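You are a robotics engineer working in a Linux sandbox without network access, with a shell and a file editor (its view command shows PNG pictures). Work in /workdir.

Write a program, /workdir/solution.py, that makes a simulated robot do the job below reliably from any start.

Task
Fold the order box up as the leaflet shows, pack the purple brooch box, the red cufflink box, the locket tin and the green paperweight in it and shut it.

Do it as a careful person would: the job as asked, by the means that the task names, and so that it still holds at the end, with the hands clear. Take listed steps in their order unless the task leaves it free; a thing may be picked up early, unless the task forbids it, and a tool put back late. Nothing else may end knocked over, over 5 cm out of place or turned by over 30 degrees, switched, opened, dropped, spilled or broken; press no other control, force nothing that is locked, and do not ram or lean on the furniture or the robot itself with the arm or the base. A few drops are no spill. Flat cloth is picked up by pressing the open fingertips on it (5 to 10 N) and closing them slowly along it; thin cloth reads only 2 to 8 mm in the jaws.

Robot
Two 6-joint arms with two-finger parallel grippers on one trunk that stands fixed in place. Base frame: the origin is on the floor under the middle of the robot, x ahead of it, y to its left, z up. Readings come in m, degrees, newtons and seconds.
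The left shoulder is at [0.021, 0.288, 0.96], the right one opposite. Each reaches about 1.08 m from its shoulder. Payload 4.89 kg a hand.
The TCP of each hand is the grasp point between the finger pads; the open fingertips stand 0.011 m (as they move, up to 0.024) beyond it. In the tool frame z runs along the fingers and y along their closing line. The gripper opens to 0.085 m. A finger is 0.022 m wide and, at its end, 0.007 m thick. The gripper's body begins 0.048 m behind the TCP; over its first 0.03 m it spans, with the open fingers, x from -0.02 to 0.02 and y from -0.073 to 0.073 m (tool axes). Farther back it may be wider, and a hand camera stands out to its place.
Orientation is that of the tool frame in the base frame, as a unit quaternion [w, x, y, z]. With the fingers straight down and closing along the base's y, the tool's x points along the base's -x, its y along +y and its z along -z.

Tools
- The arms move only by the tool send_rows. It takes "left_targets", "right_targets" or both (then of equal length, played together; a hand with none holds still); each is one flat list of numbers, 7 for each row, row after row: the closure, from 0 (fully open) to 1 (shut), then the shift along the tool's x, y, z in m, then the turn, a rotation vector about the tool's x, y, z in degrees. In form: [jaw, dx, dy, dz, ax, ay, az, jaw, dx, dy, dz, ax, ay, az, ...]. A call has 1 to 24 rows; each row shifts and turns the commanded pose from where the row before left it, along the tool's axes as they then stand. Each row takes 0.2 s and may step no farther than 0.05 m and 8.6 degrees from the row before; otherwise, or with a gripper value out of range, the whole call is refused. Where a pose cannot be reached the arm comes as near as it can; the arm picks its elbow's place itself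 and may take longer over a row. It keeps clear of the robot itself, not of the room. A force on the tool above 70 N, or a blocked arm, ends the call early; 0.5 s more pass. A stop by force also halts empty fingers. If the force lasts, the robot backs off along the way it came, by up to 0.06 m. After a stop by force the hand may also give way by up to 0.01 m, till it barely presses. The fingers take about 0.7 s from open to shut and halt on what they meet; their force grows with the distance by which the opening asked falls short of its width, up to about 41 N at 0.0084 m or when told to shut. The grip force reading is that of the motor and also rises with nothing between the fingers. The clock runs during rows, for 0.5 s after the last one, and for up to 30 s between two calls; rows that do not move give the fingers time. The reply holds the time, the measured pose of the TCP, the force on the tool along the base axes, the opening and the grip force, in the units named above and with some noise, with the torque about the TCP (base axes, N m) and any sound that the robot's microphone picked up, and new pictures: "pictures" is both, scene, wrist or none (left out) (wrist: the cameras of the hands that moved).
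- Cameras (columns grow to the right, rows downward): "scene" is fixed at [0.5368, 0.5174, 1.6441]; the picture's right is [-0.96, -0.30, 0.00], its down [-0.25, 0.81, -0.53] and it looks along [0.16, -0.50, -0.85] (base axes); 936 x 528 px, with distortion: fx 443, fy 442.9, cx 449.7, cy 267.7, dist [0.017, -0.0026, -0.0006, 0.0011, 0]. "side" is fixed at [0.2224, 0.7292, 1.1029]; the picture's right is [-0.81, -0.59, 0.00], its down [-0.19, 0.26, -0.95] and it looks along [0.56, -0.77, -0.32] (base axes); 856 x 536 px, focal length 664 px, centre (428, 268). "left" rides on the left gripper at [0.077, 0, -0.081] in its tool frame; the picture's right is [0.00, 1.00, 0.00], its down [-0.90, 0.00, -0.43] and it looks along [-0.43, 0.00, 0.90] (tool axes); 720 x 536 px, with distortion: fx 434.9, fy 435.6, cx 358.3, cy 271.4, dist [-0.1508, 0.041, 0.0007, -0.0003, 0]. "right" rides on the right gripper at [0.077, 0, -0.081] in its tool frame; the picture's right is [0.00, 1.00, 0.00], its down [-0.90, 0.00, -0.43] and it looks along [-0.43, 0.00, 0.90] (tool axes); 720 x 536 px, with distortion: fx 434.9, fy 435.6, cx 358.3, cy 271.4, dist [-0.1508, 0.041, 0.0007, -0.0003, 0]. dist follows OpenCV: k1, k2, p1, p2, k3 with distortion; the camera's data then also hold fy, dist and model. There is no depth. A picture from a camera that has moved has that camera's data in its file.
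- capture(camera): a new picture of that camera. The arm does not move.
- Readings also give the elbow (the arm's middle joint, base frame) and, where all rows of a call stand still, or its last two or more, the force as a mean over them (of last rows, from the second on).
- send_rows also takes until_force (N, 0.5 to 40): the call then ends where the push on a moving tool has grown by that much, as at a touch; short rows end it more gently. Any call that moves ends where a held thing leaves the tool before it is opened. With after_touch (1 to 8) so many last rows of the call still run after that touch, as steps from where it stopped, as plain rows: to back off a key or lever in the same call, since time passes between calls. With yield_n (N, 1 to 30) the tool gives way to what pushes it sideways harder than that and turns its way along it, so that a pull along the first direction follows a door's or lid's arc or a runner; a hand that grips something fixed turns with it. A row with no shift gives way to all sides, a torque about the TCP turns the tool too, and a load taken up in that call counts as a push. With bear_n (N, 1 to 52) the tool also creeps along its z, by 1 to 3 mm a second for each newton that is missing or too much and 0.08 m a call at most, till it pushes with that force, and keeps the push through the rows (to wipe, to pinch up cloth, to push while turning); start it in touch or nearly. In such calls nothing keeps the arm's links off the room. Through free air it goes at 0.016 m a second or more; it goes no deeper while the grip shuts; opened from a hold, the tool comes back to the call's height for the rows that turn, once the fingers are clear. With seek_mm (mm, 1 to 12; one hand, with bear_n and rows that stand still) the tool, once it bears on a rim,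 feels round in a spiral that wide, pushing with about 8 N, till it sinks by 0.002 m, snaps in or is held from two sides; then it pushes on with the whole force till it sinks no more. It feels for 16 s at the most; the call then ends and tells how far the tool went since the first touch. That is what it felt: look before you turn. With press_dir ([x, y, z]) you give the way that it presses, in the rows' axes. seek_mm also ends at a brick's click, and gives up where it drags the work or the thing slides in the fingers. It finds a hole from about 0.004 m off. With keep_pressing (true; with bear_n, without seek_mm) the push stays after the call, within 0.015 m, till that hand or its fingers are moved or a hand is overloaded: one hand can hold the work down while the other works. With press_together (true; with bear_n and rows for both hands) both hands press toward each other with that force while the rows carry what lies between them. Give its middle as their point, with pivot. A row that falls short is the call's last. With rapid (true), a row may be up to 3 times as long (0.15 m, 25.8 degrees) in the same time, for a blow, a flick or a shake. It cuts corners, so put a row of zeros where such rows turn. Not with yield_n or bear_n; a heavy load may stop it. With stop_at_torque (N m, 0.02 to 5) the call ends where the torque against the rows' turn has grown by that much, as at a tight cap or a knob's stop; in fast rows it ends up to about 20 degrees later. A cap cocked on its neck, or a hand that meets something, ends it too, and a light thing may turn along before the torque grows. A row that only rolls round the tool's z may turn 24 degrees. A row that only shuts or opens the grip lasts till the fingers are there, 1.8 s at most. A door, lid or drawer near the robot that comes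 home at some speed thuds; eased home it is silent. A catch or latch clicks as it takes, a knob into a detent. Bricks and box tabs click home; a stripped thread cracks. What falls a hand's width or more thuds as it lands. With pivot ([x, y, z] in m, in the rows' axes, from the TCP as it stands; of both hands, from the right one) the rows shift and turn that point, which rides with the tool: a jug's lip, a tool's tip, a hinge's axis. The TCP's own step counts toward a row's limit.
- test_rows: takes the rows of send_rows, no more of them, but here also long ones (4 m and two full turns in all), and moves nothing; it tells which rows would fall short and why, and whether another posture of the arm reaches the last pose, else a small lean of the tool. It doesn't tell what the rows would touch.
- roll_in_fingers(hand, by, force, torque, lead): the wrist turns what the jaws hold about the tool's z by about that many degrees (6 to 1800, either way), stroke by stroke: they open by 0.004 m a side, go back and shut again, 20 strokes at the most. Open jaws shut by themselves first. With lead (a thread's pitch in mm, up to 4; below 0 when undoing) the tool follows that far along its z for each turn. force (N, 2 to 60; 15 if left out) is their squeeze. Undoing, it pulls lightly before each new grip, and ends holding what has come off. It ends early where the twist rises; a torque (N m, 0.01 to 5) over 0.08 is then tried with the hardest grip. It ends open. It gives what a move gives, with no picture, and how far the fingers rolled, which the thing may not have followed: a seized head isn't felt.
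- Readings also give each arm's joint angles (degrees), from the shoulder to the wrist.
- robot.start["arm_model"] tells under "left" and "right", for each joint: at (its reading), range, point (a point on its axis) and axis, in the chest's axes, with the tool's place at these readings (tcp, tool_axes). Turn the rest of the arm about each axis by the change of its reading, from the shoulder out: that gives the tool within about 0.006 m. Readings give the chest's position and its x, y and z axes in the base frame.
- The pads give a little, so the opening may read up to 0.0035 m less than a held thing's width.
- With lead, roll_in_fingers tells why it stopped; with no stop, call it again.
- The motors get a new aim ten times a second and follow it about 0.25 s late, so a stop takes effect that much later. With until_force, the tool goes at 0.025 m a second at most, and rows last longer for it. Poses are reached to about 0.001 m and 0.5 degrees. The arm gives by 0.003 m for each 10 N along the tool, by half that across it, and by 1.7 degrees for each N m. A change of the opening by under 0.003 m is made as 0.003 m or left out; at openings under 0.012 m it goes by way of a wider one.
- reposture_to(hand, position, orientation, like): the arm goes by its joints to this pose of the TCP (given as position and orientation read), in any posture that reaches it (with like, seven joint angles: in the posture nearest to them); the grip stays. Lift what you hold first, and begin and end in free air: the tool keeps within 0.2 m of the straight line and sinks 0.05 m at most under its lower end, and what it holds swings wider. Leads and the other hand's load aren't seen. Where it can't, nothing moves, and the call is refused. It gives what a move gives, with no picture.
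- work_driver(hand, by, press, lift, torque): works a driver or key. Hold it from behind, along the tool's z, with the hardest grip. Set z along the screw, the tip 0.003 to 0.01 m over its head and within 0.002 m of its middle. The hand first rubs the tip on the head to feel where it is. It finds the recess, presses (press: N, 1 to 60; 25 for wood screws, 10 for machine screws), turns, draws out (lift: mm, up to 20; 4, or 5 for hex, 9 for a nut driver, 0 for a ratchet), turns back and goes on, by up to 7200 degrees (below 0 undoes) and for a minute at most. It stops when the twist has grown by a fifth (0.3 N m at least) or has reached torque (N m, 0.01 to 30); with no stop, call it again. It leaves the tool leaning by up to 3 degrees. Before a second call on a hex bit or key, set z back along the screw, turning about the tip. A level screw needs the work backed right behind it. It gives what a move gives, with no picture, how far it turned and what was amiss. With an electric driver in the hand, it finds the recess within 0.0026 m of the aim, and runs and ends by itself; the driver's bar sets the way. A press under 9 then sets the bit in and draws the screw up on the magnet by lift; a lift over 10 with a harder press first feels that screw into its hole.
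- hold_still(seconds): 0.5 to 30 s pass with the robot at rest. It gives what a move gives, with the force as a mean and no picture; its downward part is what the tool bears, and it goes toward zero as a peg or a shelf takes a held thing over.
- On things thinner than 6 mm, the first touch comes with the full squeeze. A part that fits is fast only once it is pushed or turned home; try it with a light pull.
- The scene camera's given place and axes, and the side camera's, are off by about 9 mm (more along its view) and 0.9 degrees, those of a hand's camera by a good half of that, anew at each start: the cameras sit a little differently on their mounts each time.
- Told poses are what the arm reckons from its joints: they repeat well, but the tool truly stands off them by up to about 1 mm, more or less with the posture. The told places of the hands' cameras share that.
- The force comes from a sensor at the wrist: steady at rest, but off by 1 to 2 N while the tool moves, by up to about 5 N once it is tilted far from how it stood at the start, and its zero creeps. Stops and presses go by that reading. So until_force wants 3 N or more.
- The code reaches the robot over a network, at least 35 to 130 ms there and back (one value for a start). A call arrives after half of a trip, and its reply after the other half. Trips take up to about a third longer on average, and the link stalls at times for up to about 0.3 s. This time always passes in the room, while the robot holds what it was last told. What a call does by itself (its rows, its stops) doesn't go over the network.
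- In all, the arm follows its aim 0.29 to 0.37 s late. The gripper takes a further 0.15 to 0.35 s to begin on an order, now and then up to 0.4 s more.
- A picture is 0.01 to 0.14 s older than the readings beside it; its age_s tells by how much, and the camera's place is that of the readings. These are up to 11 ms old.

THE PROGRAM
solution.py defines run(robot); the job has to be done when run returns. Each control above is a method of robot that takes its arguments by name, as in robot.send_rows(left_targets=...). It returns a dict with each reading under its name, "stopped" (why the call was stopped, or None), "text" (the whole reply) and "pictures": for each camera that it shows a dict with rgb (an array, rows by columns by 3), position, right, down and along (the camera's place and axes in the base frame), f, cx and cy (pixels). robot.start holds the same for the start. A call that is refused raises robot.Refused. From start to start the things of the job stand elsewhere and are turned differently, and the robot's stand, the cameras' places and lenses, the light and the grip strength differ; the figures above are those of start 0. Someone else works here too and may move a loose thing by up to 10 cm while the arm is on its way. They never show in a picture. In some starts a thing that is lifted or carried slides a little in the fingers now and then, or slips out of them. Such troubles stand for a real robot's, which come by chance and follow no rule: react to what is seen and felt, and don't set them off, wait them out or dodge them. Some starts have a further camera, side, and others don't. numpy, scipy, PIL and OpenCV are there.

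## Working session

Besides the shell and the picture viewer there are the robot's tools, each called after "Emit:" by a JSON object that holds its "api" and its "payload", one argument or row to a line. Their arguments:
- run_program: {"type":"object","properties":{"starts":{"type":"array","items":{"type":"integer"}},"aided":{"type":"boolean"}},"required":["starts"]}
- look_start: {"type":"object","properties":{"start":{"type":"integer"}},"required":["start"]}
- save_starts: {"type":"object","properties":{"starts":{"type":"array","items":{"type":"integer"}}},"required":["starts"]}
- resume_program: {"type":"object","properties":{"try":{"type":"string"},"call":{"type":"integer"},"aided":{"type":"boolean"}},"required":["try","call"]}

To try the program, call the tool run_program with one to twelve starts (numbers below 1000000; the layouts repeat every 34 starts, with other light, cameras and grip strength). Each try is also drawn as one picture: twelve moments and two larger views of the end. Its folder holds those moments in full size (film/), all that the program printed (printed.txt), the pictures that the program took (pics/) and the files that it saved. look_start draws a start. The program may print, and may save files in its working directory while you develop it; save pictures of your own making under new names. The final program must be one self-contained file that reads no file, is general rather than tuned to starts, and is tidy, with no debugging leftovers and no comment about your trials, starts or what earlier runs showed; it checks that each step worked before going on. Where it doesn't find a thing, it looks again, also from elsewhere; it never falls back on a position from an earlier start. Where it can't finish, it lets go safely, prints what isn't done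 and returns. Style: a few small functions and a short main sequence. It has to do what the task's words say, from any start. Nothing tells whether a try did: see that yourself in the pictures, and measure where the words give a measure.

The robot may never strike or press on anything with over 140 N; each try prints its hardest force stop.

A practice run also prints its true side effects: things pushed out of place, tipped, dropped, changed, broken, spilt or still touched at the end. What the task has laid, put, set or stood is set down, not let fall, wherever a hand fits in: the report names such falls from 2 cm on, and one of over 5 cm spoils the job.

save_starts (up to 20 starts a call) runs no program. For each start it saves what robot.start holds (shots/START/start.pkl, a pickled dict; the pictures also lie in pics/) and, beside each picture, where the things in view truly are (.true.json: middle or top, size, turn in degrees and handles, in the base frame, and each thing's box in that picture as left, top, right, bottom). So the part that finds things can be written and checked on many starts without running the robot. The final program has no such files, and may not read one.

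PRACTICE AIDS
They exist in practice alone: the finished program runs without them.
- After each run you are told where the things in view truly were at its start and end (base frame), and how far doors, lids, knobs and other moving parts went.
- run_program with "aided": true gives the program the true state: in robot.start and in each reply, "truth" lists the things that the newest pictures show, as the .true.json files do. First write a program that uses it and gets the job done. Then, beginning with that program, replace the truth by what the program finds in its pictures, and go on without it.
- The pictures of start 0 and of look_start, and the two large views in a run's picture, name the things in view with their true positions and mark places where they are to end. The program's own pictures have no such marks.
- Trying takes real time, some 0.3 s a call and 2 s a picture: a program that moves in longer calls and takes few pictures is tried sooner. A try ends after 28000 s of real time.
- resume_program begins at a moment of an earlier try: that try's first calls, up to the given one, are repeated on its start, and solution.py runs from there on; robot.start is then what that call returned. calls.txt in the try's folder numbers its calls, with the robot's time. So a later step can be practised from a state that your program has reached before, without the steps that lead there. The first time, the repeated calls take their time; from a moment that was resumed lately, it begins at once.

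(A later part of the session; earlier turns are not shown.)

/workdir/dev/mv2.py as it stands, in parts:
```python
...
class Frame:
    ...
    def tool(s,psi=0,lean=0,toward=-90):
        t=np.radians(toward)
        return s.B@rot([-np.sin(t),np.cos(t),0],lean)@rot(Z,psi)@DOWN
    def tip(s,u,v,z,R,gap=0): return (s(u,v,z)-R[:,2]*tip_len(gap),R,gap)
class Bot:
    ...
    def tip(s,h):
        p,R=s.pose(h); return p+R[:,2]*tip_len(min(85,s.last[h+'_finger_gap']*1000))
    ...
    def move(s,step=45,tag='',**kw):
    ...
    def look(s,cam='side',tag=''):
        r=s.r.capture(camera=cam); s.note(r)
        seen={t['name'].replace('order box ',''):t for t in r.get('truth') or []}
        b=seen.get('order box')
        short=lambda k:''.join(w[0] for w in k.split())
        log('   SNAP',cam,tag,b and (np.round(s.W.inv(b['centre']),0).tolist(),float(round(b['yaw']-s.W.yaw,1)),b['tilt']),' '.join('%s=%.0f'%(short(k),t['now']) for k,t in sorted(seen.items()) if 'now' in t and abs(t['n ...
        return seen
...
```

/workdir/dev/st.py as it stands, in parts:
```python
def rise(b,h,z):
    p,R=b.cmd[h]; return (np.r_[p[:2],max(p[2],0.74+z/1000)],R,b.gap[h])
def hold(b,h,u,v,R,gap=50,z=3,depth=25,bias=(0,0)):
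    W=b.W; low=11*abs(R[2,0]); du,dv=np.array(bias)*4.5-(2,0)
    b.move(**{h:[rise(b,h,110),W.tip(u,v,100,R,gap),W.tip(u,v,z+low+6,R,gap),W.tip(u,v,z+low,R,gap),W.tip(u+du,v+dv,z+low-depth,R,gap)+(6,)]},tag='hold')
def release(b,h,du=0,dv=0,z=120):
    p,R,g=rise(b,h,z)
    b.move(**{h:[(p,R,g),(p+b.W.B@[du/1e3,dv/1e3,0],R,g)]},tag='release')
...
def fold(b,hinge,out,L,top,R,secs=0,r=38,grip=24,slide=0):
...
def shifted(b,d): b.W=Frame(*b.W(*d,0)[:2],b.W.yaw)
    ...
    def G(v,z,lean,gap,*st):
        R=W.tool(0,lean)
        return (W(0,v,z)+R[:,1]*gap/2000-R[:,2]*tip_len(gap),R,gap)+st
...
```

```bash
cd /workdir; dev/lg . 260| grep -v 'scene' | sed -E 's/SNAP side//; s/ (lbe|rbe|lfe|rfe|ls|rs|fw|iw|wt)=[0-9]+//g'; dev/lg 'wt=' | head -5
```

```text
025_start0
===== shift
  ([739.0, 176.0, 2.0], 0.0, 0)
 LOC 0.7386 0.1764 -0.4 6
 251.5 release l tip [0.9 141.9 97.8] err [-0.6 0.1 -0.9] a0.3 F [-0.4 -0.2 0.5] g40.0 
 254.7 carry r tip [-1.9 -222.3 7.7] err [0.4 -2.5 1.] a0.5 F [0.3 1.1 -0.8] g9.2 
 258.3 open r tip [0.3 -83. 70.1] err [0.3 0.4 0.1] a0.4 F [0.2 0.4 -0.] g0.0 
  ([0.0, -3.0, 1.0], 0.0, 0)
 260.6 seat r tip [0.4 -82.8 51.7] err [0.3 0.6 9.7] a0.4 F [-2.4 0.5 19.6] g0.0 
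  ([1.0, -3.0, 1.0], 0.0, 0)
 261.8 r tip [-0.4 -83.4 99.4] err [-0.4 0. -0.6] a0.4 F [0.2 0.4 -0.8] g0.0 
  ([0.0, -3.0, 2.0], 0.0, 0)
===== wings
  ([0.0, -3.0, 2.0], 0.0, 0)
 LOC 0.7354 0.0374 0.2 5
 267.1 hold r tip [13.2 165.4 7.] err [4.4 0.5 23.6] a1.1 F [3.2 -1.3 37.2] g53.6 
 271.6 l tip [-152. 192.9 9.7] err [-0.9 0.7 0.2] a0.4 F [0.5 -0.1 0.6] g0.0 
 272.9 beside l tip [-151.2 192. -0.2] err [-0.1 -0.2 -0.2] a0.4 F [0.3 -0.4 0.4] g0.0 
 275.1 edge l tip [-141.8 192.6 -2.3] err [-6.7 0.4 0.7] a1.2 F [-19.2 1.7 7.] g0.0 
edge at 40.80378383897556 expected 41 d 7.137117172308898 N 19.50139406075677
 279.7 up l tip [-104.7 191.6 33.1] err [-1.4 -0.6 -0.4] a0.6 F [-3.9 0.9 3.9] g0.0 
push 4.174735535254632
 284.0 over l tip [-69.4 232.1 6.3] err [0.3 -0. 2.2] a0.4 F [-0.1 -1.6 4.8] g0.0 
  over ([1.0, -0.0, 2.0], -0.2, 0) llw=172
 295.6 back l tip [-110.2 191.8 91.4] err [-0.5 -0.3 -0.1] a0.4 F [0.3 -0.5 0.2] g0.0 
  ([1.0, -0.0, 2.0], -0.2, 0) llw=103
 299.6 hold r tip [-13.5 165.3 6.9] err [-0.7 0.5 23.5] a1.0 F [-8.8 -3.4 38.8] g54.0 
!!!! allow a turn about the tool's z of: [170.0, -80.0]
chest position: [0.0007, -0.0003, 0.9599]
chest axes: [[1.0, -0.0005, -0.0006], [0.0005, 1.0, 0.0002], [0.0006, -0.0002, 1.0]]
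stops so far: 1, the hardest at 70 N
stopped in row 6 (right hand): the force on the tool passed its limit at 70 N (the readings are from after the stop) (hand on the other arm); the commanded pose is now the measured one
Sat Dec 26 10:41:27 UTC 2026
025_start0
 SNAP side ([739.0, 176.0, 2.0], 0.0, 0) fw=90 iw=99 lbe=94 lfe=90 ls=91 rbe=94 rfe=90 rs=90 wt=81
 SNAP scene ([739.0, 176.0, 2.0], 0.0, 0) fw=90 iw=99 lbe=94 lfe=90 ls=91 rbe=94 rfe=90 rs=90 wt=81
 SNAP side ([0.0, -3.0, 1.0], 0.0, 0) fw=90 iw=98 lfe=90 ls=91 rfe=90 rs=90 wt=81
 SNAP side ([1.0, -3.0, 1.0], 0.0, 0) fw=90 iw=91 lfe=90 ls=91 rfe=90 rs=90 wt=88
```

```bash
cd /workdir && ls dev runs && cat dev/base0.py dev/mv2.py dev/st.py dev/mk.sh dev/lg
```

```text
dev:
base0.py
ex1.py
ex2.py
ex3.py
ex4.py
ex5.py
ex6.py
ex7.py
geo.py
kin.py
lay.py
lg
mk.sh
mv0.py
mv1.py
mv2.py
poses.npy
sheet.py
st.py
tr.py
view.py

runs:
003_start0
004_start0
005_start11
006_start11
007_start0
008_start0
009_start0
010_start0
011_start0
012_start0
013_start0
014_start0
015_start0
016_start0
017_start0
018_start0
018_start13
019_start0
020_start0
021_start0
022_start0
023_start0
024_start0
025_start0
import numpy as np, cv2
from scipy.spatial.transform import Rotation as Rot, Slerp

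def quat_R(q): return Rot.from_quat([q[1],q[2],q[3],q[0]]).as_matrix()
def R_quat(R):
    q=Rot.from_matrix(R).as_quat(); return [q[3],q[0],q[1],q[2]]
def unit(v):
    v=np.asarray(v,float); return v/np.linalg.norm(v)
def rot(axis,deg): return Rot.from_rotvec(unit(axis)*np.radians(deg)).as_matrix()
def frame(z,y):
    z=unit(z); y=np.asarray(y,float); y=unit(y-z*(y@z)); return np.column_stack([np.cross(y,z),y,z])
DOWN=frame([0,0,-1],[0,1,0])
def ray(pic,uv):
    K=np.array([[pic['f'],0,pic['cx']],[0,pic.get('fy',pic['f']),pic['cy']],[0,0,1.]])
    d=np.array(pic.get('dist',np.zeros(5)),float)
    n=cv2.undistortPointsIter(np.asarray(uv,float).reshape(-1,1,2),K,d,None,None,(3,30,1e-9)).reshape(-1,2)
    return n[:,:1]*np.array(pic['right'])+n[:,1:]*np.array(pic['down'])+np.array(pic['along'])
def on_plane(pic,uv,z):
    r=ray(pic,uv); p=np.array(pic['position']); return p+r*((z-p[2])/r[:,2:3])
def project(pic,P):
    P=np.asarray(P,float).reshape(-1,3)-np.array(pic['position'])
    x=P@np.array(pic['right']);y=P@np.array(pic['down']);z=P@np.array(pic['along'])
    x=x/z;y=y/z
    k1,k2,p1,p2,k3=pic.get('dist',np.zeros(5)); r2=x*x+y*y; g=1+k1*r2+k2*r2*r2+k3*r2**3
    xd=x*g+2*p1*x*y+p2*(r2+2*x*x); yd=y*g+p1*(r2+2*y*y)+2*p2*x*y
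    return np.column_stack([pic['f']*xd+pic['cx'],pic.get('fy',pic['f'])*yd+pic['cy']])
HANDS=('left','right')
Z=np.array([0,0,1.])
def tip_len(gap): return -0.0327+np.sqrt(0.0572**2-(gap/2000-0.0057)**2)
np.set_printoptions(suppress=True)
def log(*a):
    with open('log.txt','a') as f: print(*a,file=f)
class Frame:
    def __init__(s,x,y,yaw): s.c=np.array([x,y,0.74]); s.yaw=yaw; s.B=rot(Z,yaw)
    def __call__(s,u,v,z): return s.c+s.B@np.array([u,v,z])/1000
    def inv(s,p): return s.B.T@(np.array(p)-s.c)*1000
    def tool(s,psi=0,lean=0,toward=-90):
        t=np.radians(toward)
        return s.B@rot([-np.sin(t),np.cos(t),0],lean)@rot(Z,psi)@DOWN
    def tip(s,u,v,z,R,gap=0): return (s(u,v,z)-R[:,2]*tip_len(gap),R,gap)
class Bot:
    def __init__(s,robot):
        s.r=robot; s.last=robot.start; s.W=Frame(0,0,0)
        if 'left_position' not in s.last: s.last=robot.hold_still(seconds=0.5)
        s.cmd={h:s.pose(h) for h in HANDS}
        s.gap={h:float(np.clip(s.last[h+'_finger_gap']*1000,0,85)) for h in HANDS}
        for h in HANDS:
            if s.gap[h]<3: s.gap[h]=0.
    def note(s,r):
        if 'left_position' in r: s.last=r
        return r
    def pose(s,h): return np.array(s.last[h+'_position']),quat_R(s.last[h+'_orientation'])
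    def tip(s,h):
        p,R=s.pose(h); return p+R[:,2]*tip_len(min(85,s.last[h+'_finger_gap']*1000))
    def force(s,h): return np.array(s.last.get(h+'_mean force',s.last[h+'_force']))
    def steps(s,h,way,step):
        p0,R0=s.cmd[h]; out=[]
        for w in way:
            p,R,gap=w[:3]; st=(w[3] if len(w)>3 else step)/1000
            rv=Rot.from_matrix(R0.T@R).as_rotvec()
            n=int(max(1,np.ceil(np.linalg.norm(p-p0)/st-1e-6),np.ceil(np.degrees(np.linalg.norm(rv))/8.4)))
            out+=[(p0+(p-p0)*(i+1)/n,R0@Rot.from_rotvec(rv*(i+1)/n).as_matrix(),gap) for i in range(n)]
            p0,R0=p,R
        return out
    def move(s,step=45,tag='',**kw):
        for attempt in range(1):
            ways={h:s.steps(h,kw.pop(h),step) for h in HANDS if h in kw}
        n=max(map(len,ways.values()))
        for h in ways: ways[h]+=ways[h][-1:]*(n-len(ways[h]))
        i=0; tries=0
        while i<n:
            rows={}
            for h in ways:
                rows[h]=[]
                for p,R,gap in ways[h][i:i+24]:
                    p0,R0=s.cmd[h]
                    rows[h]+=[1-gap/85,*(R0.T@(p-p0)),*Rot.from_matrix(R0.T@R).as_rotvec(degrees=True)]
                    s.cmd[h]=(p,R); s.gap[h]=gap
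            s.note(s.r.send_rows(**{h+'_targets':[float(x) for x in rows[h]] for h in rows},pictures='none',**kw))
            stop=s.last['stopped'] or ('out of reach' in s.last['text'] and 'OUT OF REACH')
            for h in ways:
                if np.linalg.norm(s.force(h))<3.5 and s.last[h+'_grip_force']<1e9 and s.tip(h)[2]>0.745: s.cmd[h]=(s.pose(h)[0],s.cmd[h][1])
            if stop or 'bear_n' in kw:
                for h in ways: s.cmd[h]=s.pose(h)
            if stop and 'left the tool' in stop and tries<3:
                tries+=1; k=i+int(re.search(r'row (\d+)',stop).group(1))-1
                ways={h:s.steps(h,ways[h][k:],49) for h in ways}; n=max(map(len,ways.values())); i=0
                for h in ways: ways[h]+=ways[h][-1:]*(n-len(ways[h]))
                continue
            if stop and 'until_force' not in kw: log('!!!!',s.last['text'][-400:]); raise RuntimeError(stop)
            if stop: break
            i+=24
        for h in ways:
            p,R=s.pose(h)
            log('%6.1f'%s.last['clock'],tag,h[0],'tip',np.round(s.W.inv(s.tip(h)),1),'err',np.round(s.W.B.T@(p-ways[h][-1][0])*1000,1),'a%.1f'%np.degrees(Rot.from_matrix(R.T@ways[h][-1][1]).magnitude()),'F',np.round(s.W.B.T@s.force(h),1),'g%.1f'%(1000*s.last[h+'_finger_gap']),(stop or '')[:70],s.extra())
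        return s.last
    def extra(s):
        known=('clock','left_','right_','chest','left joints','right joints','stopped')
        return ' | '.join(l for l in s.last['text'].split('\n') if not l.startswith(known))[:300]
    def wait(s,sec):
        s.note(s.r.hold_still(seconds=sec))
    def look(s,cam='side',tag=''):
        r=s.r.capture(camera=cam); s.note(r)
        seen={t['name'].replace('order box ',''):t for t in r.get('truth') or []}
        b=seen.get('order box')
        short=lambda k:''.join(w[0] for w in k.split())
        log('   SNAP',cam,tag,b and (np.round(s.W.inv(b['centre']),0).tolist(),float(round(b['yaw']-s.W.yaw,1)),b['tilt']),' '.join('%s=%.0f'%(short(k),t['now']) for k,t in sorted(seen.items()) if 'now' in t and abs(t['now'])>0.7))
        return seen
PIV={'order box':(0,0),'left side':(-94.5,0),'right side':(94.5,0),'front wall':(0,-86.6),'back wall':(0,86.6)}
def tlocate(b,cams=('side',)):
    seen={}
    for cam in cams: seen.update(b.look(cam))
    piv=dict(PIV); flat=lambda n:n in seen and abs(seen[n]['now'])<2
    if flat('back wall'):
        piv['lid']=(0,135.6)
        if flat('lid'): piv['lid flap']=(0,298.7)
    if flat('front wall'): piv['wall top']=(0,-135.5)
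    A=[];Y=[]
    for n,(u,v) in piv.items():
        if n in seen:
            p=seen[n].get('pivot',seen[n]['centre']); A+=[[1,0,u/1e3,-v/1e3],[0,1,v/1e3,u/1e3]]; Y+=p[:2]
    for n,t in seen.items():
        if n in('back wall','lid','lid flap','front wall','wall top','inner wall'):
            a=np.array(t['axis'][:2]); sg=1 if n in('back wall','lid','lid flap') else -1
            A+=[[0,0,.1,0],[0,0,0,.1]]; Y+=list(sg*a*.1); break
    x,y,cs,sn=np.linalg.lstsq(np.array(A),np.array(Y),rcond=None)[0]
    b.W=Frame(x,y,np.degrees(np.arctan2(sn,cs))); b.seen=seen
    log('   LOC %.4f %.4f %.1f'%(x,y,b.W.yaw),len(A)//2)
    return b.W
import re
def rise(b,h,z):
    p,R=b.cmd[h]; return (np.r_[p[:2],max(p[2],0.74+z/1000)],R,b.gap[h])
def hold(b,h,u,v,R,gap=50,z=3,depth=25,bias=(0,0)):
    W=b.W; low=11*abs(R[2,0]); du,dv=np.array(bias)*4.5-(2,0)
    b.move(**{h:[rise(b,h,110),W.tip(u,v,100,R,gap),W.tip(u,v,z+low+6,R,gap),W.tip(u,v,z+low,R,gap),W.tip(u+du,v+dv,z+low-depth,R,gap)+(6,)]},tag='hold')
def release(b,h,du=0,dv=0,z=120):
    p,R,g=rise(b,h,z)
    b.move(**{h:[(p,R,g),(p+b.W.B@[du/1e3,dv/1e3,0],R,g)]},tag='release')
def lift(b,h,hinge,out,L,R,grip):
    W=b.W; hinge=np.array(hinge,float); out=np.array(out,float)
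    P=lambda w,z,*st:W.tip(*(hinge+out*(w+11)),z+1.5,R)+st
    b.move(**{h:[rise(b,h,110),P(L+9,90),P(L+9,8)]})
    b.move(**{h:[P(L+9,-1.5,5),P(L+9,-1.5)]},tag='beside')
    f0=b.force(h); push=lambda:(W.B.T@(b.force(h)-f0))[:2]@out
    w=L-grip/3; sink=3+max(0,0.1*grip*(W.B[:2,:2]@out)[0])
    for k in range(4):
        b.move(**{h:[P(w,-1.5-sink,4)]*3},tag='edge')
        if push()>0.85*grip: break
        w-=np.clip((grip-push())/2,2,5)
    e=(W.inv(b.tip(h))[:2]-hinge)@out-11; d=e-w
    log('edge at',e,'expected',L,'d',d,'N',push())
    hinge+=out*(e+0.8-L); d+=0.8
    way=[P(L*np.cos(a)-d*k,L*np.sin(a)-1.5-sink,3) for a,k in zip(np.radians([8,16,24,32,42]),(1,1,1,0.9,0.6))]
    return P,way,push,out*(e+0.8-L)
def fold(b,hinge,out,L,top,R,secs=0,r=38,grip=24,slide=0):
    P,way,push,shift=lift(b,'left',hinge,out,L,R,grip)
    def A(a,*st):
        dv=slide*np.clip((a-90)/45,0,1); a=np.radians(a); p=P(r*np.cos(a)+1.5*np.sin(a),r*np.sin(a)-1.5*np.cos(a),*st)
        return (p[0]+b.W.B[:,1]*dv/1000,)+p[1:]
    b.move(left=way+[A(70,6),A(90,6),A(90),A(90),A(90)],tag='up')
    log('push',push())
    b.move(left=[A(a,6) for a in np.linspace(90,top,int((top-90)/12)+2)[1:]]+[A(top)]*2,tag='over')
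    if secs: b.wait(secs)
    if DEBUG: b.look(tag='over')
    b.move(left=[A(a,15) for a in np.linspace(top,90,4)[1:]]+[P(8 if top>120 else 35,L+15,20),P(8 if top>120 else 35,90)],tag='back')
    return shift
def shifted(b,d): b.W=Frame(*b.W(*d,0)[:2],b.W.yaw)
def ear(b,su,sv,top=166,secs=0):
    W=b.W
    def E(a,z=None,off=0):
        z=z or np.interp(a,[60,115],[10,22])
        t=np.radians(a); e=np.array([-np.sin(t),np.cos(t)]); n=np.array([np.cos(t),np.sin(t)])
        p=np.array([95.5,83.2])+e*40+n*(12.5+off)
        R=W.tool(su*sv*np.clip(a,0,140),14,np.degrees(np.arctan2(sv*n[1],su*n[0])))
        return W.tip(su*p[0],sv*p[1],z,R)
    b.move(left=[rise(b,'left',110),E(-45,85),E(-45)],tag='ear')
    if DEBUG>1:
        for a in range(-20,top,15): b.move(left=[E(a)+(8,)]*2,tag='a%d'%a); b.look()
    else: b.move(left=[E(a) for a in np.linspace(-45,top,int(top+45)//8+1)],tag='sweep')
    b.move(left=[E(top)]*2,tag='swept')
    if secs: b.wait(secs)
    if DEBUG: b.look(tag='swept')
    b.move(left=[E(top,22,8),E(top,90,15)+(20,)],tag='back')
def nudge(b,su):
    W=b.W; R=W.tool(0); P=lambda u,z,*st:W.tip(su*u,0,z,R)+st
    b.move(left=[rise(b,'left',110),P(128,90),P(128,25),P(112,25,8),P(105.5,25,3),P(105.5,25),P(105.5,25)],tag='nudge')
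    b.look()
    b.move(left=[P(122,25,8),P(122,90)])
def carry(b,G):
    W=b.W; K=lambda F,z,gap,u=-94.5:F.tip(u,20,z,F.tool(90),gap)
    b.move(left=[rise(b,'left',110),K(W,90,50),K(W,18,50),K(W,18,0),K(W,18,0),K(W,18,0),K(W,18,0)],tag='pinch')
    b.move(left=[K(G,18,0)],step=12,tag='carry')
    b.W=G
    b.move(left=[K(G,18,45)]*4+[K(G,90,45,-98)],tag='let go')
def s_near(b):
    hold(b,'right',0,-35,b.W.tool(90,25),gap=44,bias=(-1,0))
    shifted(b,fold(b,(-94.5,10),(-1,0),49.5,162,b.W.tool(0),secs=8))
    release(b,'right',0,-100)
def s_carry(b):
    carry(b,Frame(0.735,0.18,0))
def s_far(b):
    hold(b,'right',-10,-35,b.W.tool(90,25),gap=50,bias=(1,0))
    shifted(b,fold(b,(94.5,10),(1,0),49.5,164,b.W.tool(0),secs=8))
    b.look()
    ear(b,1,1,secs=2); ear(b,-1,1,secs=2)
    release(b,'right')
def s_ears(b):
    hold(b,'right',-35,-168,b.W.tool(90,25),gap=60)
    ear(b,1,-1,162,1)
    hold(b,'right',45,-168,b.W.tool(90,25),gap=60)
    ear(b,-1,-1,162,1)
    for su in (-1,1): nudge(b,su)
    release(b,'right',0,-60)
DEBUG=1

def s_front(b):
    W=b.W; L=104
    b.move(right=[W.tip(0,-215,130,W.tool(90))])
    hold(b,'left',0,40,W.tool(-90,20,90),gap=40,depth=20,bias=(0,-0.5))
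    P,way,push,shift=lift(b,'right',(0,-86.6),(0,-1),L,W.tool(90),14)
    way=way[:3]+[P(L*np.cos(a)-k,L*np.sin(a)-12,9) for a,k in zip(np.radians([35,50,65,80]),(4,0,0,0))]
    b.move(right=way+[P(0,88,9)]*3,tag='up'); b.look()
    for w,z in((-15,85),(-28,76),(-37,64),(-41,53),(-43,46),(-43,39),(-42,32)):
        b.move(right=[P(w,z,6)]*3,tag='over'); b.look()
    b.move(right=[P(-42,55,15),P(-25,80,15),P(10,90,15),P(70,90,20),P(90,110)],tag='back'); b.look()
def s_roll(b):
    W=b.W
    def G(v,z,lean,gap,*st):
        R=W.tool(0,lean)
        return (W(0,v,z)+R[:,1]*gap/2000-R[:,2]*tip_len(gap),R,gap)+st
    b.move(right=[G(-215,90,25,42),G(-210,50,25,42)],tag='behind')
    for v,z,lean,gap in((-140,50,25,42),(-110,48,25,42),(-95,44,25,42),(-88.5,35,25,42),(-88.5,34,12,42),(-88.5,33,0,42),(-88.5,27,0,36),(-88.5,20,0,32),(-88.5,18,0,22),(-88.5,16,0,14),(-88.5,16,0,8)):
        b.move(right=[G(v,z,lean,gap,7)]*4,tag='roll'); b.look()
    b.move(right=[G(-88.5,16,0,8)[:2]+(0,)]*4,tag='squeeze'); b.look()
    b.move(right=[G(-88.5,16,0,8)[:2]+(30,)]*4,tag='open'); b.look()
    release(b,'right',0,-60); release(b,'left',0,60)


def wall(F,z,gap,*st): return F.tip(0,-83.4,z,F.tool(0),gap)+st
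def s_shift(b):
    release(b,'left',0,100)
    G=Frame(0.735,0.04,0)
    b.move(right=[wall(G,7,0)],step=12,tag='carry'); b.W=G
    b.move(right=[wall(G,7,24)]*4+[wall(G,70,24),wall(G,70,0),wall(G,70,0),wall(G,70,0),wall(G,70,0)],tag='open'); b.look()
    b.move(right=[wall(G,54,0),wall(G,42,0,3),wall(G,42,0),wall(G,42,0)],tag='seat'); b.look()
    b.move(right=[wall(G,100,0)]); b.look()
def s_wings(b):
    for su in (-1,1):
        hold(b,'right',-15*su,165,b.W.tool(90,25),gap=50,bias=(su,0))
        shifted(b,fold(b,(90*su,192),(su,0),41,178,b.W.tool(0),secs=8,r=32,grip=22,slide=40)); b.look()
def s_flap(b):
    hold(b,'right',0,175,b.W.tool(90,25),gap=50,bias=(0,1))
    shifted(b,fold(b,(0,298.7),(0,1),41,100,b.W.tool(-90),secs=0,r=32,grip=20)); b.look()
    release(b,'right')
def edge(W,v,z,lean,gap=0,*st):
    """left finger, flank facing -v: its front tip corner at (v,z)"""
    R=W.tool(-90,lean,90)
    return (W(0,v,z)+R[:,0]*0.011-R[:,2]*tip_len(gap),R,gap)+st
def polar(r,a,c=(86.6,1.5)): return c[0]+r*np.cos(np.radians(a)),c[1]+r*np.sin(np.radians(a))
def s_raise(b):
    W=b.W
    b.move(right=[rise(b,'right',110),wall(W,100,30),wall(W,22,30)]+[wall(W,22,0)]*4,tag='pinch')
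    b.move(left=[rise(b,'left',100),edge(W,335,90,0),edge(W,335,33,0),edge(W,305,33,0,0,6)],tag='flap'); b.look()
    for a in (15,25,35,45,55):
        b.move(left=[edge(W,*polar(220.5-a/15,a),0,0,8)]*2,tag='lift%d'%a); b.look()
    b.move(left=[edge(W,*polar(222,45),0,0,12),edge(W,*polar(245,35),0,0,12),edge(W,*polar(260,25),20,0,20),edge(W,*polar(260,5),32,0,20)],tag='off'); b.look()
    for r,a,lean in((200,5,32),(198,20,40),(195,35,45),(190,50,45),(180,65,45),(150,75,42),(110,80,38),(75,85,32),(65,90,30),(65,94,30)):
        b.move(left=[edge(W,*polar(r,a),lean,0,12)]*2,tag='push%d'%a); b.look()
    b.wait(8)
    b.move(left=[edge(W,*polar(65,70),50,0,10),edge(W,*polar(130,50),55,0,15),edge(W,*polar(260,30),45,0,25),edge(W,330,200,20,0)],tag='off'); b.look()
    b.move(right=[wall(W,22,30)]*4+[wall(W,110,30)],tag='let go')
#!/bin/bash
# usage: mk.sh stage...
cd /workdir/dev
cat base0.py mv2.py st.py > ../solution.py
cat >> ../solution.py <<X
def run(robot):
    b=Bot(robot)
    for name in "$*".split():
        log('=====',name); tlocate(b,('side','scene')); globals()['s_'+name](b)
    tlocate(b,('side','scene'))
X
#!/bin/bash
cd /workdir/runs; d=$(ls -d * | tail -1); echo $d; sed -E 's/ +/ /g; s/\[ /[/g; s/ \]/]/g' $d/log.txt | grep -E "${1:-.}" | cut -c1-${2:-170}; date
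```

```bash
cd /workdir && cat runs/025_start0/calls.txt | tail -60; tail -50 runs/025_start0/printed.txt | cut -c1-220
```

```text
106 211.2 s capture
107 214.6 s send_rows
108 218.2 s send_rows
109 218.2 s capture
110 220.6 s send_rows
111 220.7 s capture
112 222.7 s send_rows
113 222.8 s capture
114 224.6 s send_rows
115 224.6 s capture
116 226.4 s send_rows
117 226.5 s capture
118 228.3 s send_rows
119 228.4 s capture
120 230.0 s send_rows
121 230.1 s capture
122 231.7 s send_rows
123 231.7 s capture
124 231.8 s capture
125 233.6 s send_rows
126 233.7 s capture
127 235.3 s send_rows
128 235.4 s capture
129 237.0 s send_rows
130 237.0 s capture
131 238.6 s send_rows
132 238.7 s capture
133 240.3 s send_rows
134 240.3 s capture
135 243.2 s send_rows
136 245.1 s send_rows
137 245.2 s capture
138 246.8 s send_rows
139 246.8 s capture
140 248.4 s send_rows
141 248.5 s capture
142 248.6 s capture
143 251.5 s send_rows
144 254.7 s send_rows
145 258.3 s send_rows
146 258.4 s capture
147 260.6 s send_rows
148 260.6 s capture
149 261.8 s send_rows
150 261.9 s capture
151 262.0 s capture
152 262.1 s capture
153 267.1 s send_rows
154 271.6 s send_rows
155 272.9 s send_rows
156 275.1 s send_rows
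157 279.7 s send_rows
158 284.0 s send_rows
159 292.6 s hold_still
160 292.7 s capture
161 295.6 s send_rows
162 295.7 s capture
163 297.0 s send_rows
164 299.6 s send_rows
165 301.3 s send_rows
Traceback (most recent call last):
  File "solution.py", line 275, in run
    log('=====',name); tlocate(b,('side','scene')); globals()['s_'+name](b)
                                                    ~~~~~~~~~~~~~~~~~~~~^^^
  File "solution.py", line 250, in s_wings
    shifted(b,fold(b,(90*su,192),(su,0),41,178,b.W.tool(0),secs=8,r=32,grip=22,slide=40)); b.look()
              ~~~~^^^^^^^^^^^^^^^^^^^^^^^^^^^^^^^^^^^^^^^^^^^^^^^^^^^^^^^^^^^^^^^^^^^^^^
  File "solution.py", line 156, in fold
    P,way,push,shift=lift(b,'left',hinge,out,L,R,grip)
                     ~~~~^^^^^^^^^^^^^^^^^^^^^^^^^^^^^
  File "solution.py", line 142, in lift
    b.move(**{h:[rise(b,h,110),P(L+9,90),P(L+9,8)]})
    ~~~~~~^^^^^^^^^^^^^^^^^^^^^^^^^^^^^^^^^^^^^^^^^^
  File "solution.py", line 90, in move
    if stop and 'until_force' not in kw: log('!!!!',s.last['text'][-400:]); raise RuntimeError(stop)
                                                                            ^^^^^^^^^^^^^^^^^^^^^^^^
RuntimeError: stopped in row 6 (right hand): the force on the tool passed its limit at 70 N (the readings are from after the stop) (hand on the other arm); the commanded pose is now the measured one
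```

View /workdir/start0/pics/000_side.png

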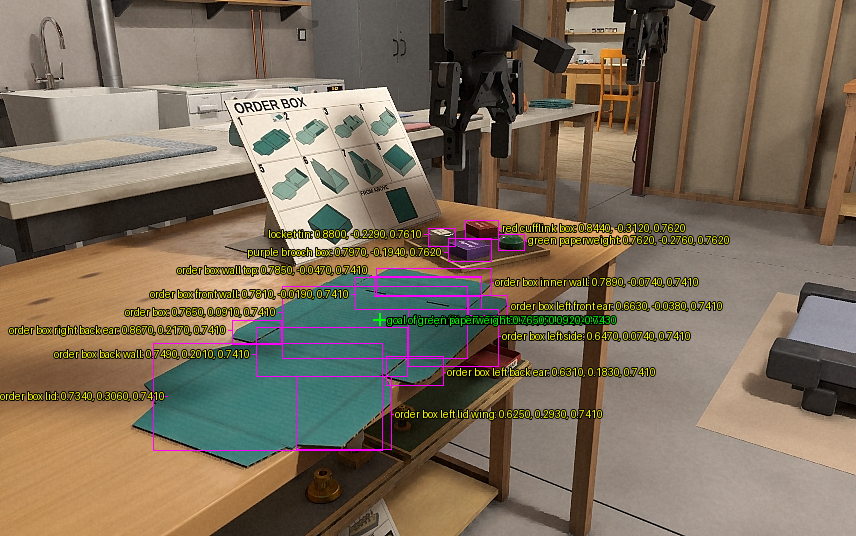

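```bash
cd /workdir && ls runs/025_start0 runs/025_start0/pics | head -40; dev/lg . 200 | tail -40; cat dev/sheet.py dev/kin.py
```

```text
runs/025_start0:
calls.txt
film
film.png
log.txt
pics
printed.txt
solution.py

runs/025_start0/pics:
171_side.json
171_side.png
172_scene.json
172_scene.png
176_side.json
176_side.png
178_side.json
178_side.png
181_side.json
181_side.png
182_side.json
182_side.png
183_scene.json
183_scene.png
192_side.json
192_side.png
195_side.json
195_side.png
025_start0
===== shift
 SNAP side ([739.0, 176.0, 2.0], 0.0, 0) fw=90 iw=99 lbe=94 lfe=90 ls=91 rbe=94 rfe=90 rs=90 wt=81
 SNAP scene ([739.0, 176.0, 2.0], 0.0, 0) fw=90 iw=99 lbe=94 lfe=90 ls=91 rbe=94 rfe=90 rs=90 wt=81
 LOC 0.7386 0.1764 -0.4 6
 251.5 release l tip [0.9 141.9 97.8] err [-0.6 0.1 -0.9] a0.3 F [-0.4 -0.2 0.5] g40.0 
 254.7 carry r tip [-1.9 -222.3 7.7] err [0.4 -2.5 1.] a0.5 F [0.3 1.1 -0.8] g9.2 
 258.3 open r tip [0.3 -83. 70.1] err [0.3 0.4 0.1] a0.4 F [0.2 0.4 -0.] g0.0 
 SNAP side ([0.0, -3.0, 1.0], 0.0, 0) fw=90 iw=98 lfe=90 ls=91 rfe=90 rs=90 wt=81
 260.6 seat r tip [0.4 -82.8 51.7] err [0.3 0.6 9.7] a0.4 F [-2.4 0.5 19.6] g0.0 
 SNAP side ([1.0, -3.0, 1.0], 0.0, 0) fw=90 iw=91 lfe=90 ls=91 rfe=90 rs=90 wt=88
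 261.8 r tip [-0.4 -83.4 99.4] err [-0.4 0. -0.6] a0.4 F [0.2 0.4 -0.8] g0.0 
 SNAP side ([0.0, -3.0, 2.0], 0.0, 0) fw=89 iw=90 lfe=90 ls=91 rfe=90 rs=90 wt=89
===== wings
 SNAP side ([0.0, -3.0, 2.0], 0.0, 0) fw=89 iw=90 lfe=90 ls=91 rfe=90 rs=90 wt=89
 SNAP scene ([0.0, -3.0, 2.0], 0.0, 0) fw=89 iw=90 lfe=90 ls=91 rfe=90 rs=90 wt=89
 LOC 0.7354 0.0374 0.2 5
 267.1 hold r tip [13.2 165.4 7.] err [4.4 0.5 23.6] a1.1 F [3.2 -1.3 37.2] g53.6 
 271.6 l tip [-152. 192.9 9.7] err [-0.9 0.7 0.2] a0.4 F [0.5 -0.1 0.6] g0.0 
 272.9 beside l tip [-151.2 192. -0.2] err [-0.1 -0.2 -0.2] a0.4 F [0.3 -0.4 0.4] g0.0 
 275.1 edge l tip [-141.8 192.6 -2.3] err [-6.7 0.4 0.7] a1.2 F [-19.2 1.7 7.] g0.0 
edge at 40.80378383897556 expected 41 d 7.137117172308898 N 19.50139406075677
 279.7 up l tip [-104.7 191.6 33.1] err [-1.4 -0.6 -0.4] a0.6 F [-3.9 0.9 3.9] g0.0 
push 4.174735535254632
 284.0 over l tip [-69.4 232.1 6.3] err [0.3 -0. 2.2] a0.4 F [-0.1 -1.6 4.8] g0.0 
 SNAP side over ([1.0, -0.0, 2.0], -0.2, 0) iw=90 lbe=94 llw=172 ls=91 rbe=94 rs=90
 295.6 back l tip [-110.2 191.8 91.4] err [-0.5 -0.3 -0.1] a0.4 F [0.3 -0.5 0.2] g0.0 
 SNAP side ([1.0, -0.0, 2.0], -0.2, 0) iw=90 lbe=94 llw=103 ls=91 rbe=94 rs=90
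 299.6 hold r tip [-13.5 165.3 6.9] err [-0.7 0.5 23.5] a1.0 F [-8.8 -3.4 38.8] g54.0 
!!!! allow a turn about the tool's z of: [170.0, -80.0]
chest position: [0.0007, -0.0003, 0.9599]
chest axes: [[1.0, -0.0005, -0.0006], [0.0005, 1.0, 0.0002], [0.0006, -0.0002, 1.0]]
stops so far: 1, the hardest at 70 N
stopped in row 6 (right hand): the force on the tool passed its limit at 70 N (the readings are from after the stop) (hand on the other arm); the commanded pose is now the measured one
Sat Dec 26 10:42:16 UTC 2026
import sys,glob,cv2,numpy as np
# usage: sheet.py rundir cam x0 y0 x1 y1 cols scale [ids]
d,cam=sys.argv[1:3]; x0,y0,x1,y1,cols=map(int,sys.argv[3:8]); sc=float(sys.argv[8])
if d=='last': d=sorted(glob.glob('/workdir/runs/*'))[-1]
fs=sorted(glob.glob(f'{d}/pics/*_{cam}.png'))
if len(sys.argv)>9:
    a=sys.argv[9]
    if ':' in a: fs=eval('fs[%s]'%a)
    else: fs=[f for f in fs if int(f.split('/')[-1].split('_')[0]) in list(map(int,a.split(',')))]
ims=[]
for f in fs:
    im=cv2.imread(f)[y0:y1,x0:x1]; im=cv2.resize(im,None,fx=sc,fy=sc,interpolation=cv2.INTER_CUBIC)
    im=(255*(im/255.)**0.7).astype(np.uint8)
    cv2.putText(im,f.split('/')[-1][:-4],(3,15),0,0.5,(0,255,255),1); ims.append(im)
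while len(ims)%cols: ims.append(ims[0]*0)
cv2.imwrite('/tmp/s.png',np.vstack([np.hstack(ims[i:i+cols]) for i in range(0,len(ims),cols)]))
print(len(fs))
import pickle,sys
sys.path.insert(0,'/workdir/dev')
from base0 import *
S0=pickle.load(open('/workdir/shots/0/start.pkl','rb'))
AM=S0['arm_model']; CH=np.array([0,0,0.96])
J=[0,1,3,4,5,6]
def fk(h,q):
    m=AM[h]; R=np.eye(3); t=np.zeros(3); pts=[]; axs=[]
    for k,j in enumerate(J):
        p=np.array(m['point'][j]); a=unit(m['axis'][j])
        pts.append(R@p+t+CH); axs.append(R@a)
        Q=Rot.from_rotvec(a*np.radians(q[k]-m['at'][j])).as_matrix()
        t=R@(p-Q@p)+t; R=R@Q
    return R@np.array(m['tcp'])+t+CH,R@np.array(m['tool_axes']).T,np.array(pts),np.array(axs)
def home(h): return np.array([AM[h]['at'][j] for j in J])
def ik(h,p,R,q=None,it=60):
    q=home(h) if q is None else np.array(q,float)
    lo,hi=np.array([AM[h]['range'][j] for j in J]).T
    for i in range(it):
        P,Q,pts,axs=fk(h,q)
        e=np.r_[p-P,0.3*Rot.from_matrix(R@Q.T).as_rotvec()]
        if np.linalg.norm(e)<2e-4: break
        Jm=np.vstack([np.cross(axs,P-pts).T,0.3*axs.T])
        dq=np.degrees(Jm.T@np.linalg.solve(Jm@Jm.T+2e-4*np.eye(6),e)); dq*=min(1,15/np.abs(dq).max())
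        q=np.clip(q+dq,lo,hi); q[2]=max(q[2],4)
    return q,np.linalg.norm(e)
if __name__=='__main__':
    print(fk('left',[-6.8,19.6,113.7,133.3,90.2,-6.8])[:2]); print(fk('right',[12.9,55.3,47.0,141.4,98.4,10.2])[0])
    for h in('left','right'):
      for tilt in (0,20,40):
        out=[]
        for y in np.arange(-0.1,0.65,0.1):
            base=np.array([0.06,0.42 if h=='left' else -0.42,0]); best=0
            R=frame([0,(-1 if h=='left' else 1)*np.sin(np.radians(tilt)),-np.cos(np.radians(tilt))],[0,1,0]); q=None
            for x in np.arange(0.5,1.15,0.01):
                q,e=ik(h,np.array([x,y,0.75])-R[:,2]*0.024,R,q)
                if e<1e-3 and q[2]>15: best=x
                else: break
            out.append('%.1f:%.2f'%(y,best))
        print(h,tilt,*out)
```

```bash
cd /workdir && python3 - <<'E'
s=open('dev/st.py').read()
s=s.replace("""def s_flap(b):""","""def s_wing2(b):
    su=1
    b.move(left=[rise(b,'left',110),b.W.tip(-110,300,110,b.W.tool(0)),b.W.tip(150,300,110,b.W.tool(0))])
    hold(b,'right',-15*su,165,b.W.tool(90,25),gap=50,bias=(su,0))
    shifted(b,fold(b,(90*su,192),(su,0),41,178,b.W.tool(0),secs=8,r=32,grip=22,slide=40)); b.look()
    b.move(left=[rise(b,'left',110),b.W.tip(110,350,110,b.W.tool(-45))])
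def s_flap(b):""")
s=s.replace("""    for v,z,lean,gap in((-140,50,25,42),(-110,48,25,42),(-95,44,25,42),(-88.5,35,25,42),(-88.5,34,12,42),(-88.5,33,0,42),(-88.5,27,0,36),(-88.5,20,0,32),(-88.5,18,0,22),(-88.5,16,0,14),(-88.5,16,0,8)):
        b.move(right=[G(v,z,lean,gap,7)]*4,tag='roll'); b.look()
    b.move(right=[G(-88.5,16,0,8)[:2]+(0,)]*4,tag='squeeze'); b.look()
    b.move(right=[G(-88.5,16,0,8)[:2]+(30,)]*4,tag='open'); b.look()
    release(b,'right',0,-60); release(b,'left',0,60)
""","""    for v,z,lean,gap in((-140,50,25,42),(-110,48,25,42),(-95,44,25,42),(-88.5,35,25,42),(-88.5,34,12,42),(-88.5,33,0,42),(-88.5,27,0,36),(-88.5,20,0,32),(-88.5,14,0,32),(-88.5,9,0,32),(-88.5,4,0,32),(-88.5,4,0,26),(-89,4,0,20),(-89,5,0,14),(-89,6,0,8)):
        b.move(right=[G(v,z,lean,gap,7)]*4,tag='roll')
    b.move(right=[G(-89,6,0,8)[:2]+(0,)]*4,tag='squeeze'); b.look()
""")
open('dev/st.py','w').write(s)
E
dev/mk.sh wing2 flap raise
```

```text
(no output)
```

Emit:
{"api": "resume_program", "payload": {
  "try": "025_start0",
  "call": 162,
  "aided": true
}}

```text
start 0: the program crashed; ended at 303 s after 4 calls; force stops 1, the hardest at 76 N; side effects: order box lid is still touched; picture: runs/026_start0/film.png
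truly, at the start (base frame, m): order box middle [0.765, 0.091, 0.741], turned 8.0 degrees; purple brooch box middle [0.797, -0.194, 0.762], turned -19.0 degrees; order box inside top [0.765, 0.092, 0.743], turned 8.0 degrees; red cufflink box middle [0.844, -0.312, 0.762], turned -29.0 degrees; locket tin middle [0.88, -0.229, 0.761], turned -23.0 degrees; green paperweight middle [0.762, -0.276, 0.762], turned -23.0 degrees; order box left back ear middle [0.631, 0.183, 0.741], turned to 0.0 degrees (shut 90.0, open 0.0); order box left side middle [0.647, 0.074, 0.741], turned to 0.0 degrees (shut 90.0, open 0.0); order box left lid wing middle [0.625, 0.293, 0.741], turned to 0.0 degrees (shut 90.0, open 0.0); order box back wall middle [0.749, 0.201, 0.741], turned to -0.0 degrees (shut 90.0, open 0.0); order box left front ear middle [0.663, -0.038, 0.741], turned to -0.0 degrees (shut 90.0, open 0.0); order box lid middle [0.734, 0.306, 0.741], turned to 0.0 degrees (shut 90.0, open 0.0); order box front wall middle [0.781, -0.019, 0.741], turned to -0.0 degrees (shut 90.0, open 0.0); order box wall top middle [0.785, -0.047, 0.741], turned to -0.0 degrees (shut 90.0, open 0.0); order box inner wall middle [0.789, -0.074, 0.741], turned to -0.0 degrees (shut 90.0, open 0.0); order box right back ear middle [0.867, 0.217, 0.741], turned to 0.0 degrees (shut 90.0, open 0.0)
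truly, at the end (base frame, m): order box middle [0.736, 0.037, 0.742], turned 0.0 degrees; purple brooch box middle [0.797, -0.194, 0.762], turned -19.0 degrees; red cufflink box middle [0.844, -0.312, 0.762], turned -29.0 degrees; locket tin middle [0.88, -0.229, 0.761], turned -23.0 degrees; green paperweight middle [0.762, -0.276, 0.762], turned -23.0 degrees; order box back wall middle [0.736, 0.148, 0.742], turned to -0.3 degrees (shut 90.0, open 0.0); order box lid middle [0.736, 0.254, 0.741], turned to 0.3 degrees (shut 90.0, open 0.0); order box left back ear middle [0.67, 0.118, 0.766], turned to 94.3 degrees (shut 90.0, open 0.0); order box left lid wing middle [0.65, 0.257, 0.76], turned to 102.8 degrees (shut 90.0, open 0.0); order box right back ear middle [0.803, 0.118, 0.766], turned to 93.6 degrees (shut 90.0, open 0.0); order box right lid wing middle [0.845, 0.257, 0.742], turned to 0.5 degrees (shut 90.0, open 0.0); order box lid flap middle [0.736, 0.355, 0.742], turned to 0.1 degrees (shut 90.0, open 0.0); order box left side middle [0.642, 0.036, 0.766], turned to 91.3 degrees (shut 90.0, open 0.0); order box right side middle [0.831, 0.037, 0.766], turned to 90.3 degrees (shut 90.0, open 0.0); order box inner wall middle [0.736, -0.043, 0.767], turned to 90.5 degrees (shut 90.0, open 0.0); order box wall top middle [0.736, -0.047, 0.791], turned to 88.7 degrees (shut 90.0, open 0.0)
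truly, parts that move: order box left back ear turns from 90 (shut) to 0 (open) degrees: 0 at the start, 0 to 94.3 on the way, 94.3 at the end; order box left side turns from 90 (shut) to 0 (open) degrees: 0 at the start, 0 to 91.3 on the way, 91.3 at the end; order box left lid wing turns from 90 (shut) to 0 (open) degrees: 0 at the start, -0.7 to 172 on the way, 102.8 at the end; order box back wall turns from 90 (shut) to 0 (open) degrees: -0 at the start, -0.3 to 0.1 on the way, -0.3 at the end; order box left front ear turns from 90 (shut) to 0 (open) degrees: -0 at the start, -0 to -0 on the way, -0 at the end; order box lid turns from 90 (shut) to 0 (open) degrees: 0 at the start, 0 to 0.3 on the way, 0.3 at the end; order box front wall turns from 90 (shut) to 0 (open) degrees: -0 at the start, -0 to 90.2 on the way, 89.4 at the end; order box wall top turns from 90 (shut) to 0 (open) degrees: -0 at the start, -0 to 88.7 on the way, 88.7 at the end
Traceback (most recent call last):
  File "solution.py", line 279, in run
    log('=====',name); tlocate(b,('side','scene')); globals()['s_'+name](b)
                                                    ~~~~~~~~~~~~~~~~~~~~^^^
  File "solution.py", line 252, in s_wing2
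    hold(b,'right',-15*su,165,b.W.tool(90,25),gap=50,bias=(su,0))
    ~~~~^^^^^^^^^^^^^^^^^^^^^^^^^^^^^^^^^^^^^^^^^^^^^^^^^^^^^^^^^
  File "solution.py", line 135, in hold
    b.move(**{h:[rise(b,h,110),W.tip(u,v,100,R,gap),W.tip(u,v,z+low+6,R,gap),W.tip(u,v,z+low,R,gap),W.tip(u+du,v+dv,z+low-depth,R,gap)+(6,)]},tag='hold')
    ~~~~~~^^^^^^^^^^^^^^^^^^^^^^^^^^^^^^^^^^^^^^^^^^^^^^^^^^^^^^^^^^^^^^^^^^^^^^^^^^^^^^^^^^^^^^^^^^^^^^^^^^^^^^^^^^^^^^^^^^^^^^^^^^^^^^^^^^^^^^^^^^^^^^^
  File "solution.py", line 90, in move
    if stop and 'until_force' not in kw: log('!!!!',s.last['text'][-400:]); raise RuntimeError(stop)
                                                                            ^^^^^^^^^^^^^^^^^^^^^^^^
RuntimeError: stopped in row 11 (right hand): the force on the tool passed its limit at 76 N (the readings are from after the stop); the commanded pose is now the measured one
```

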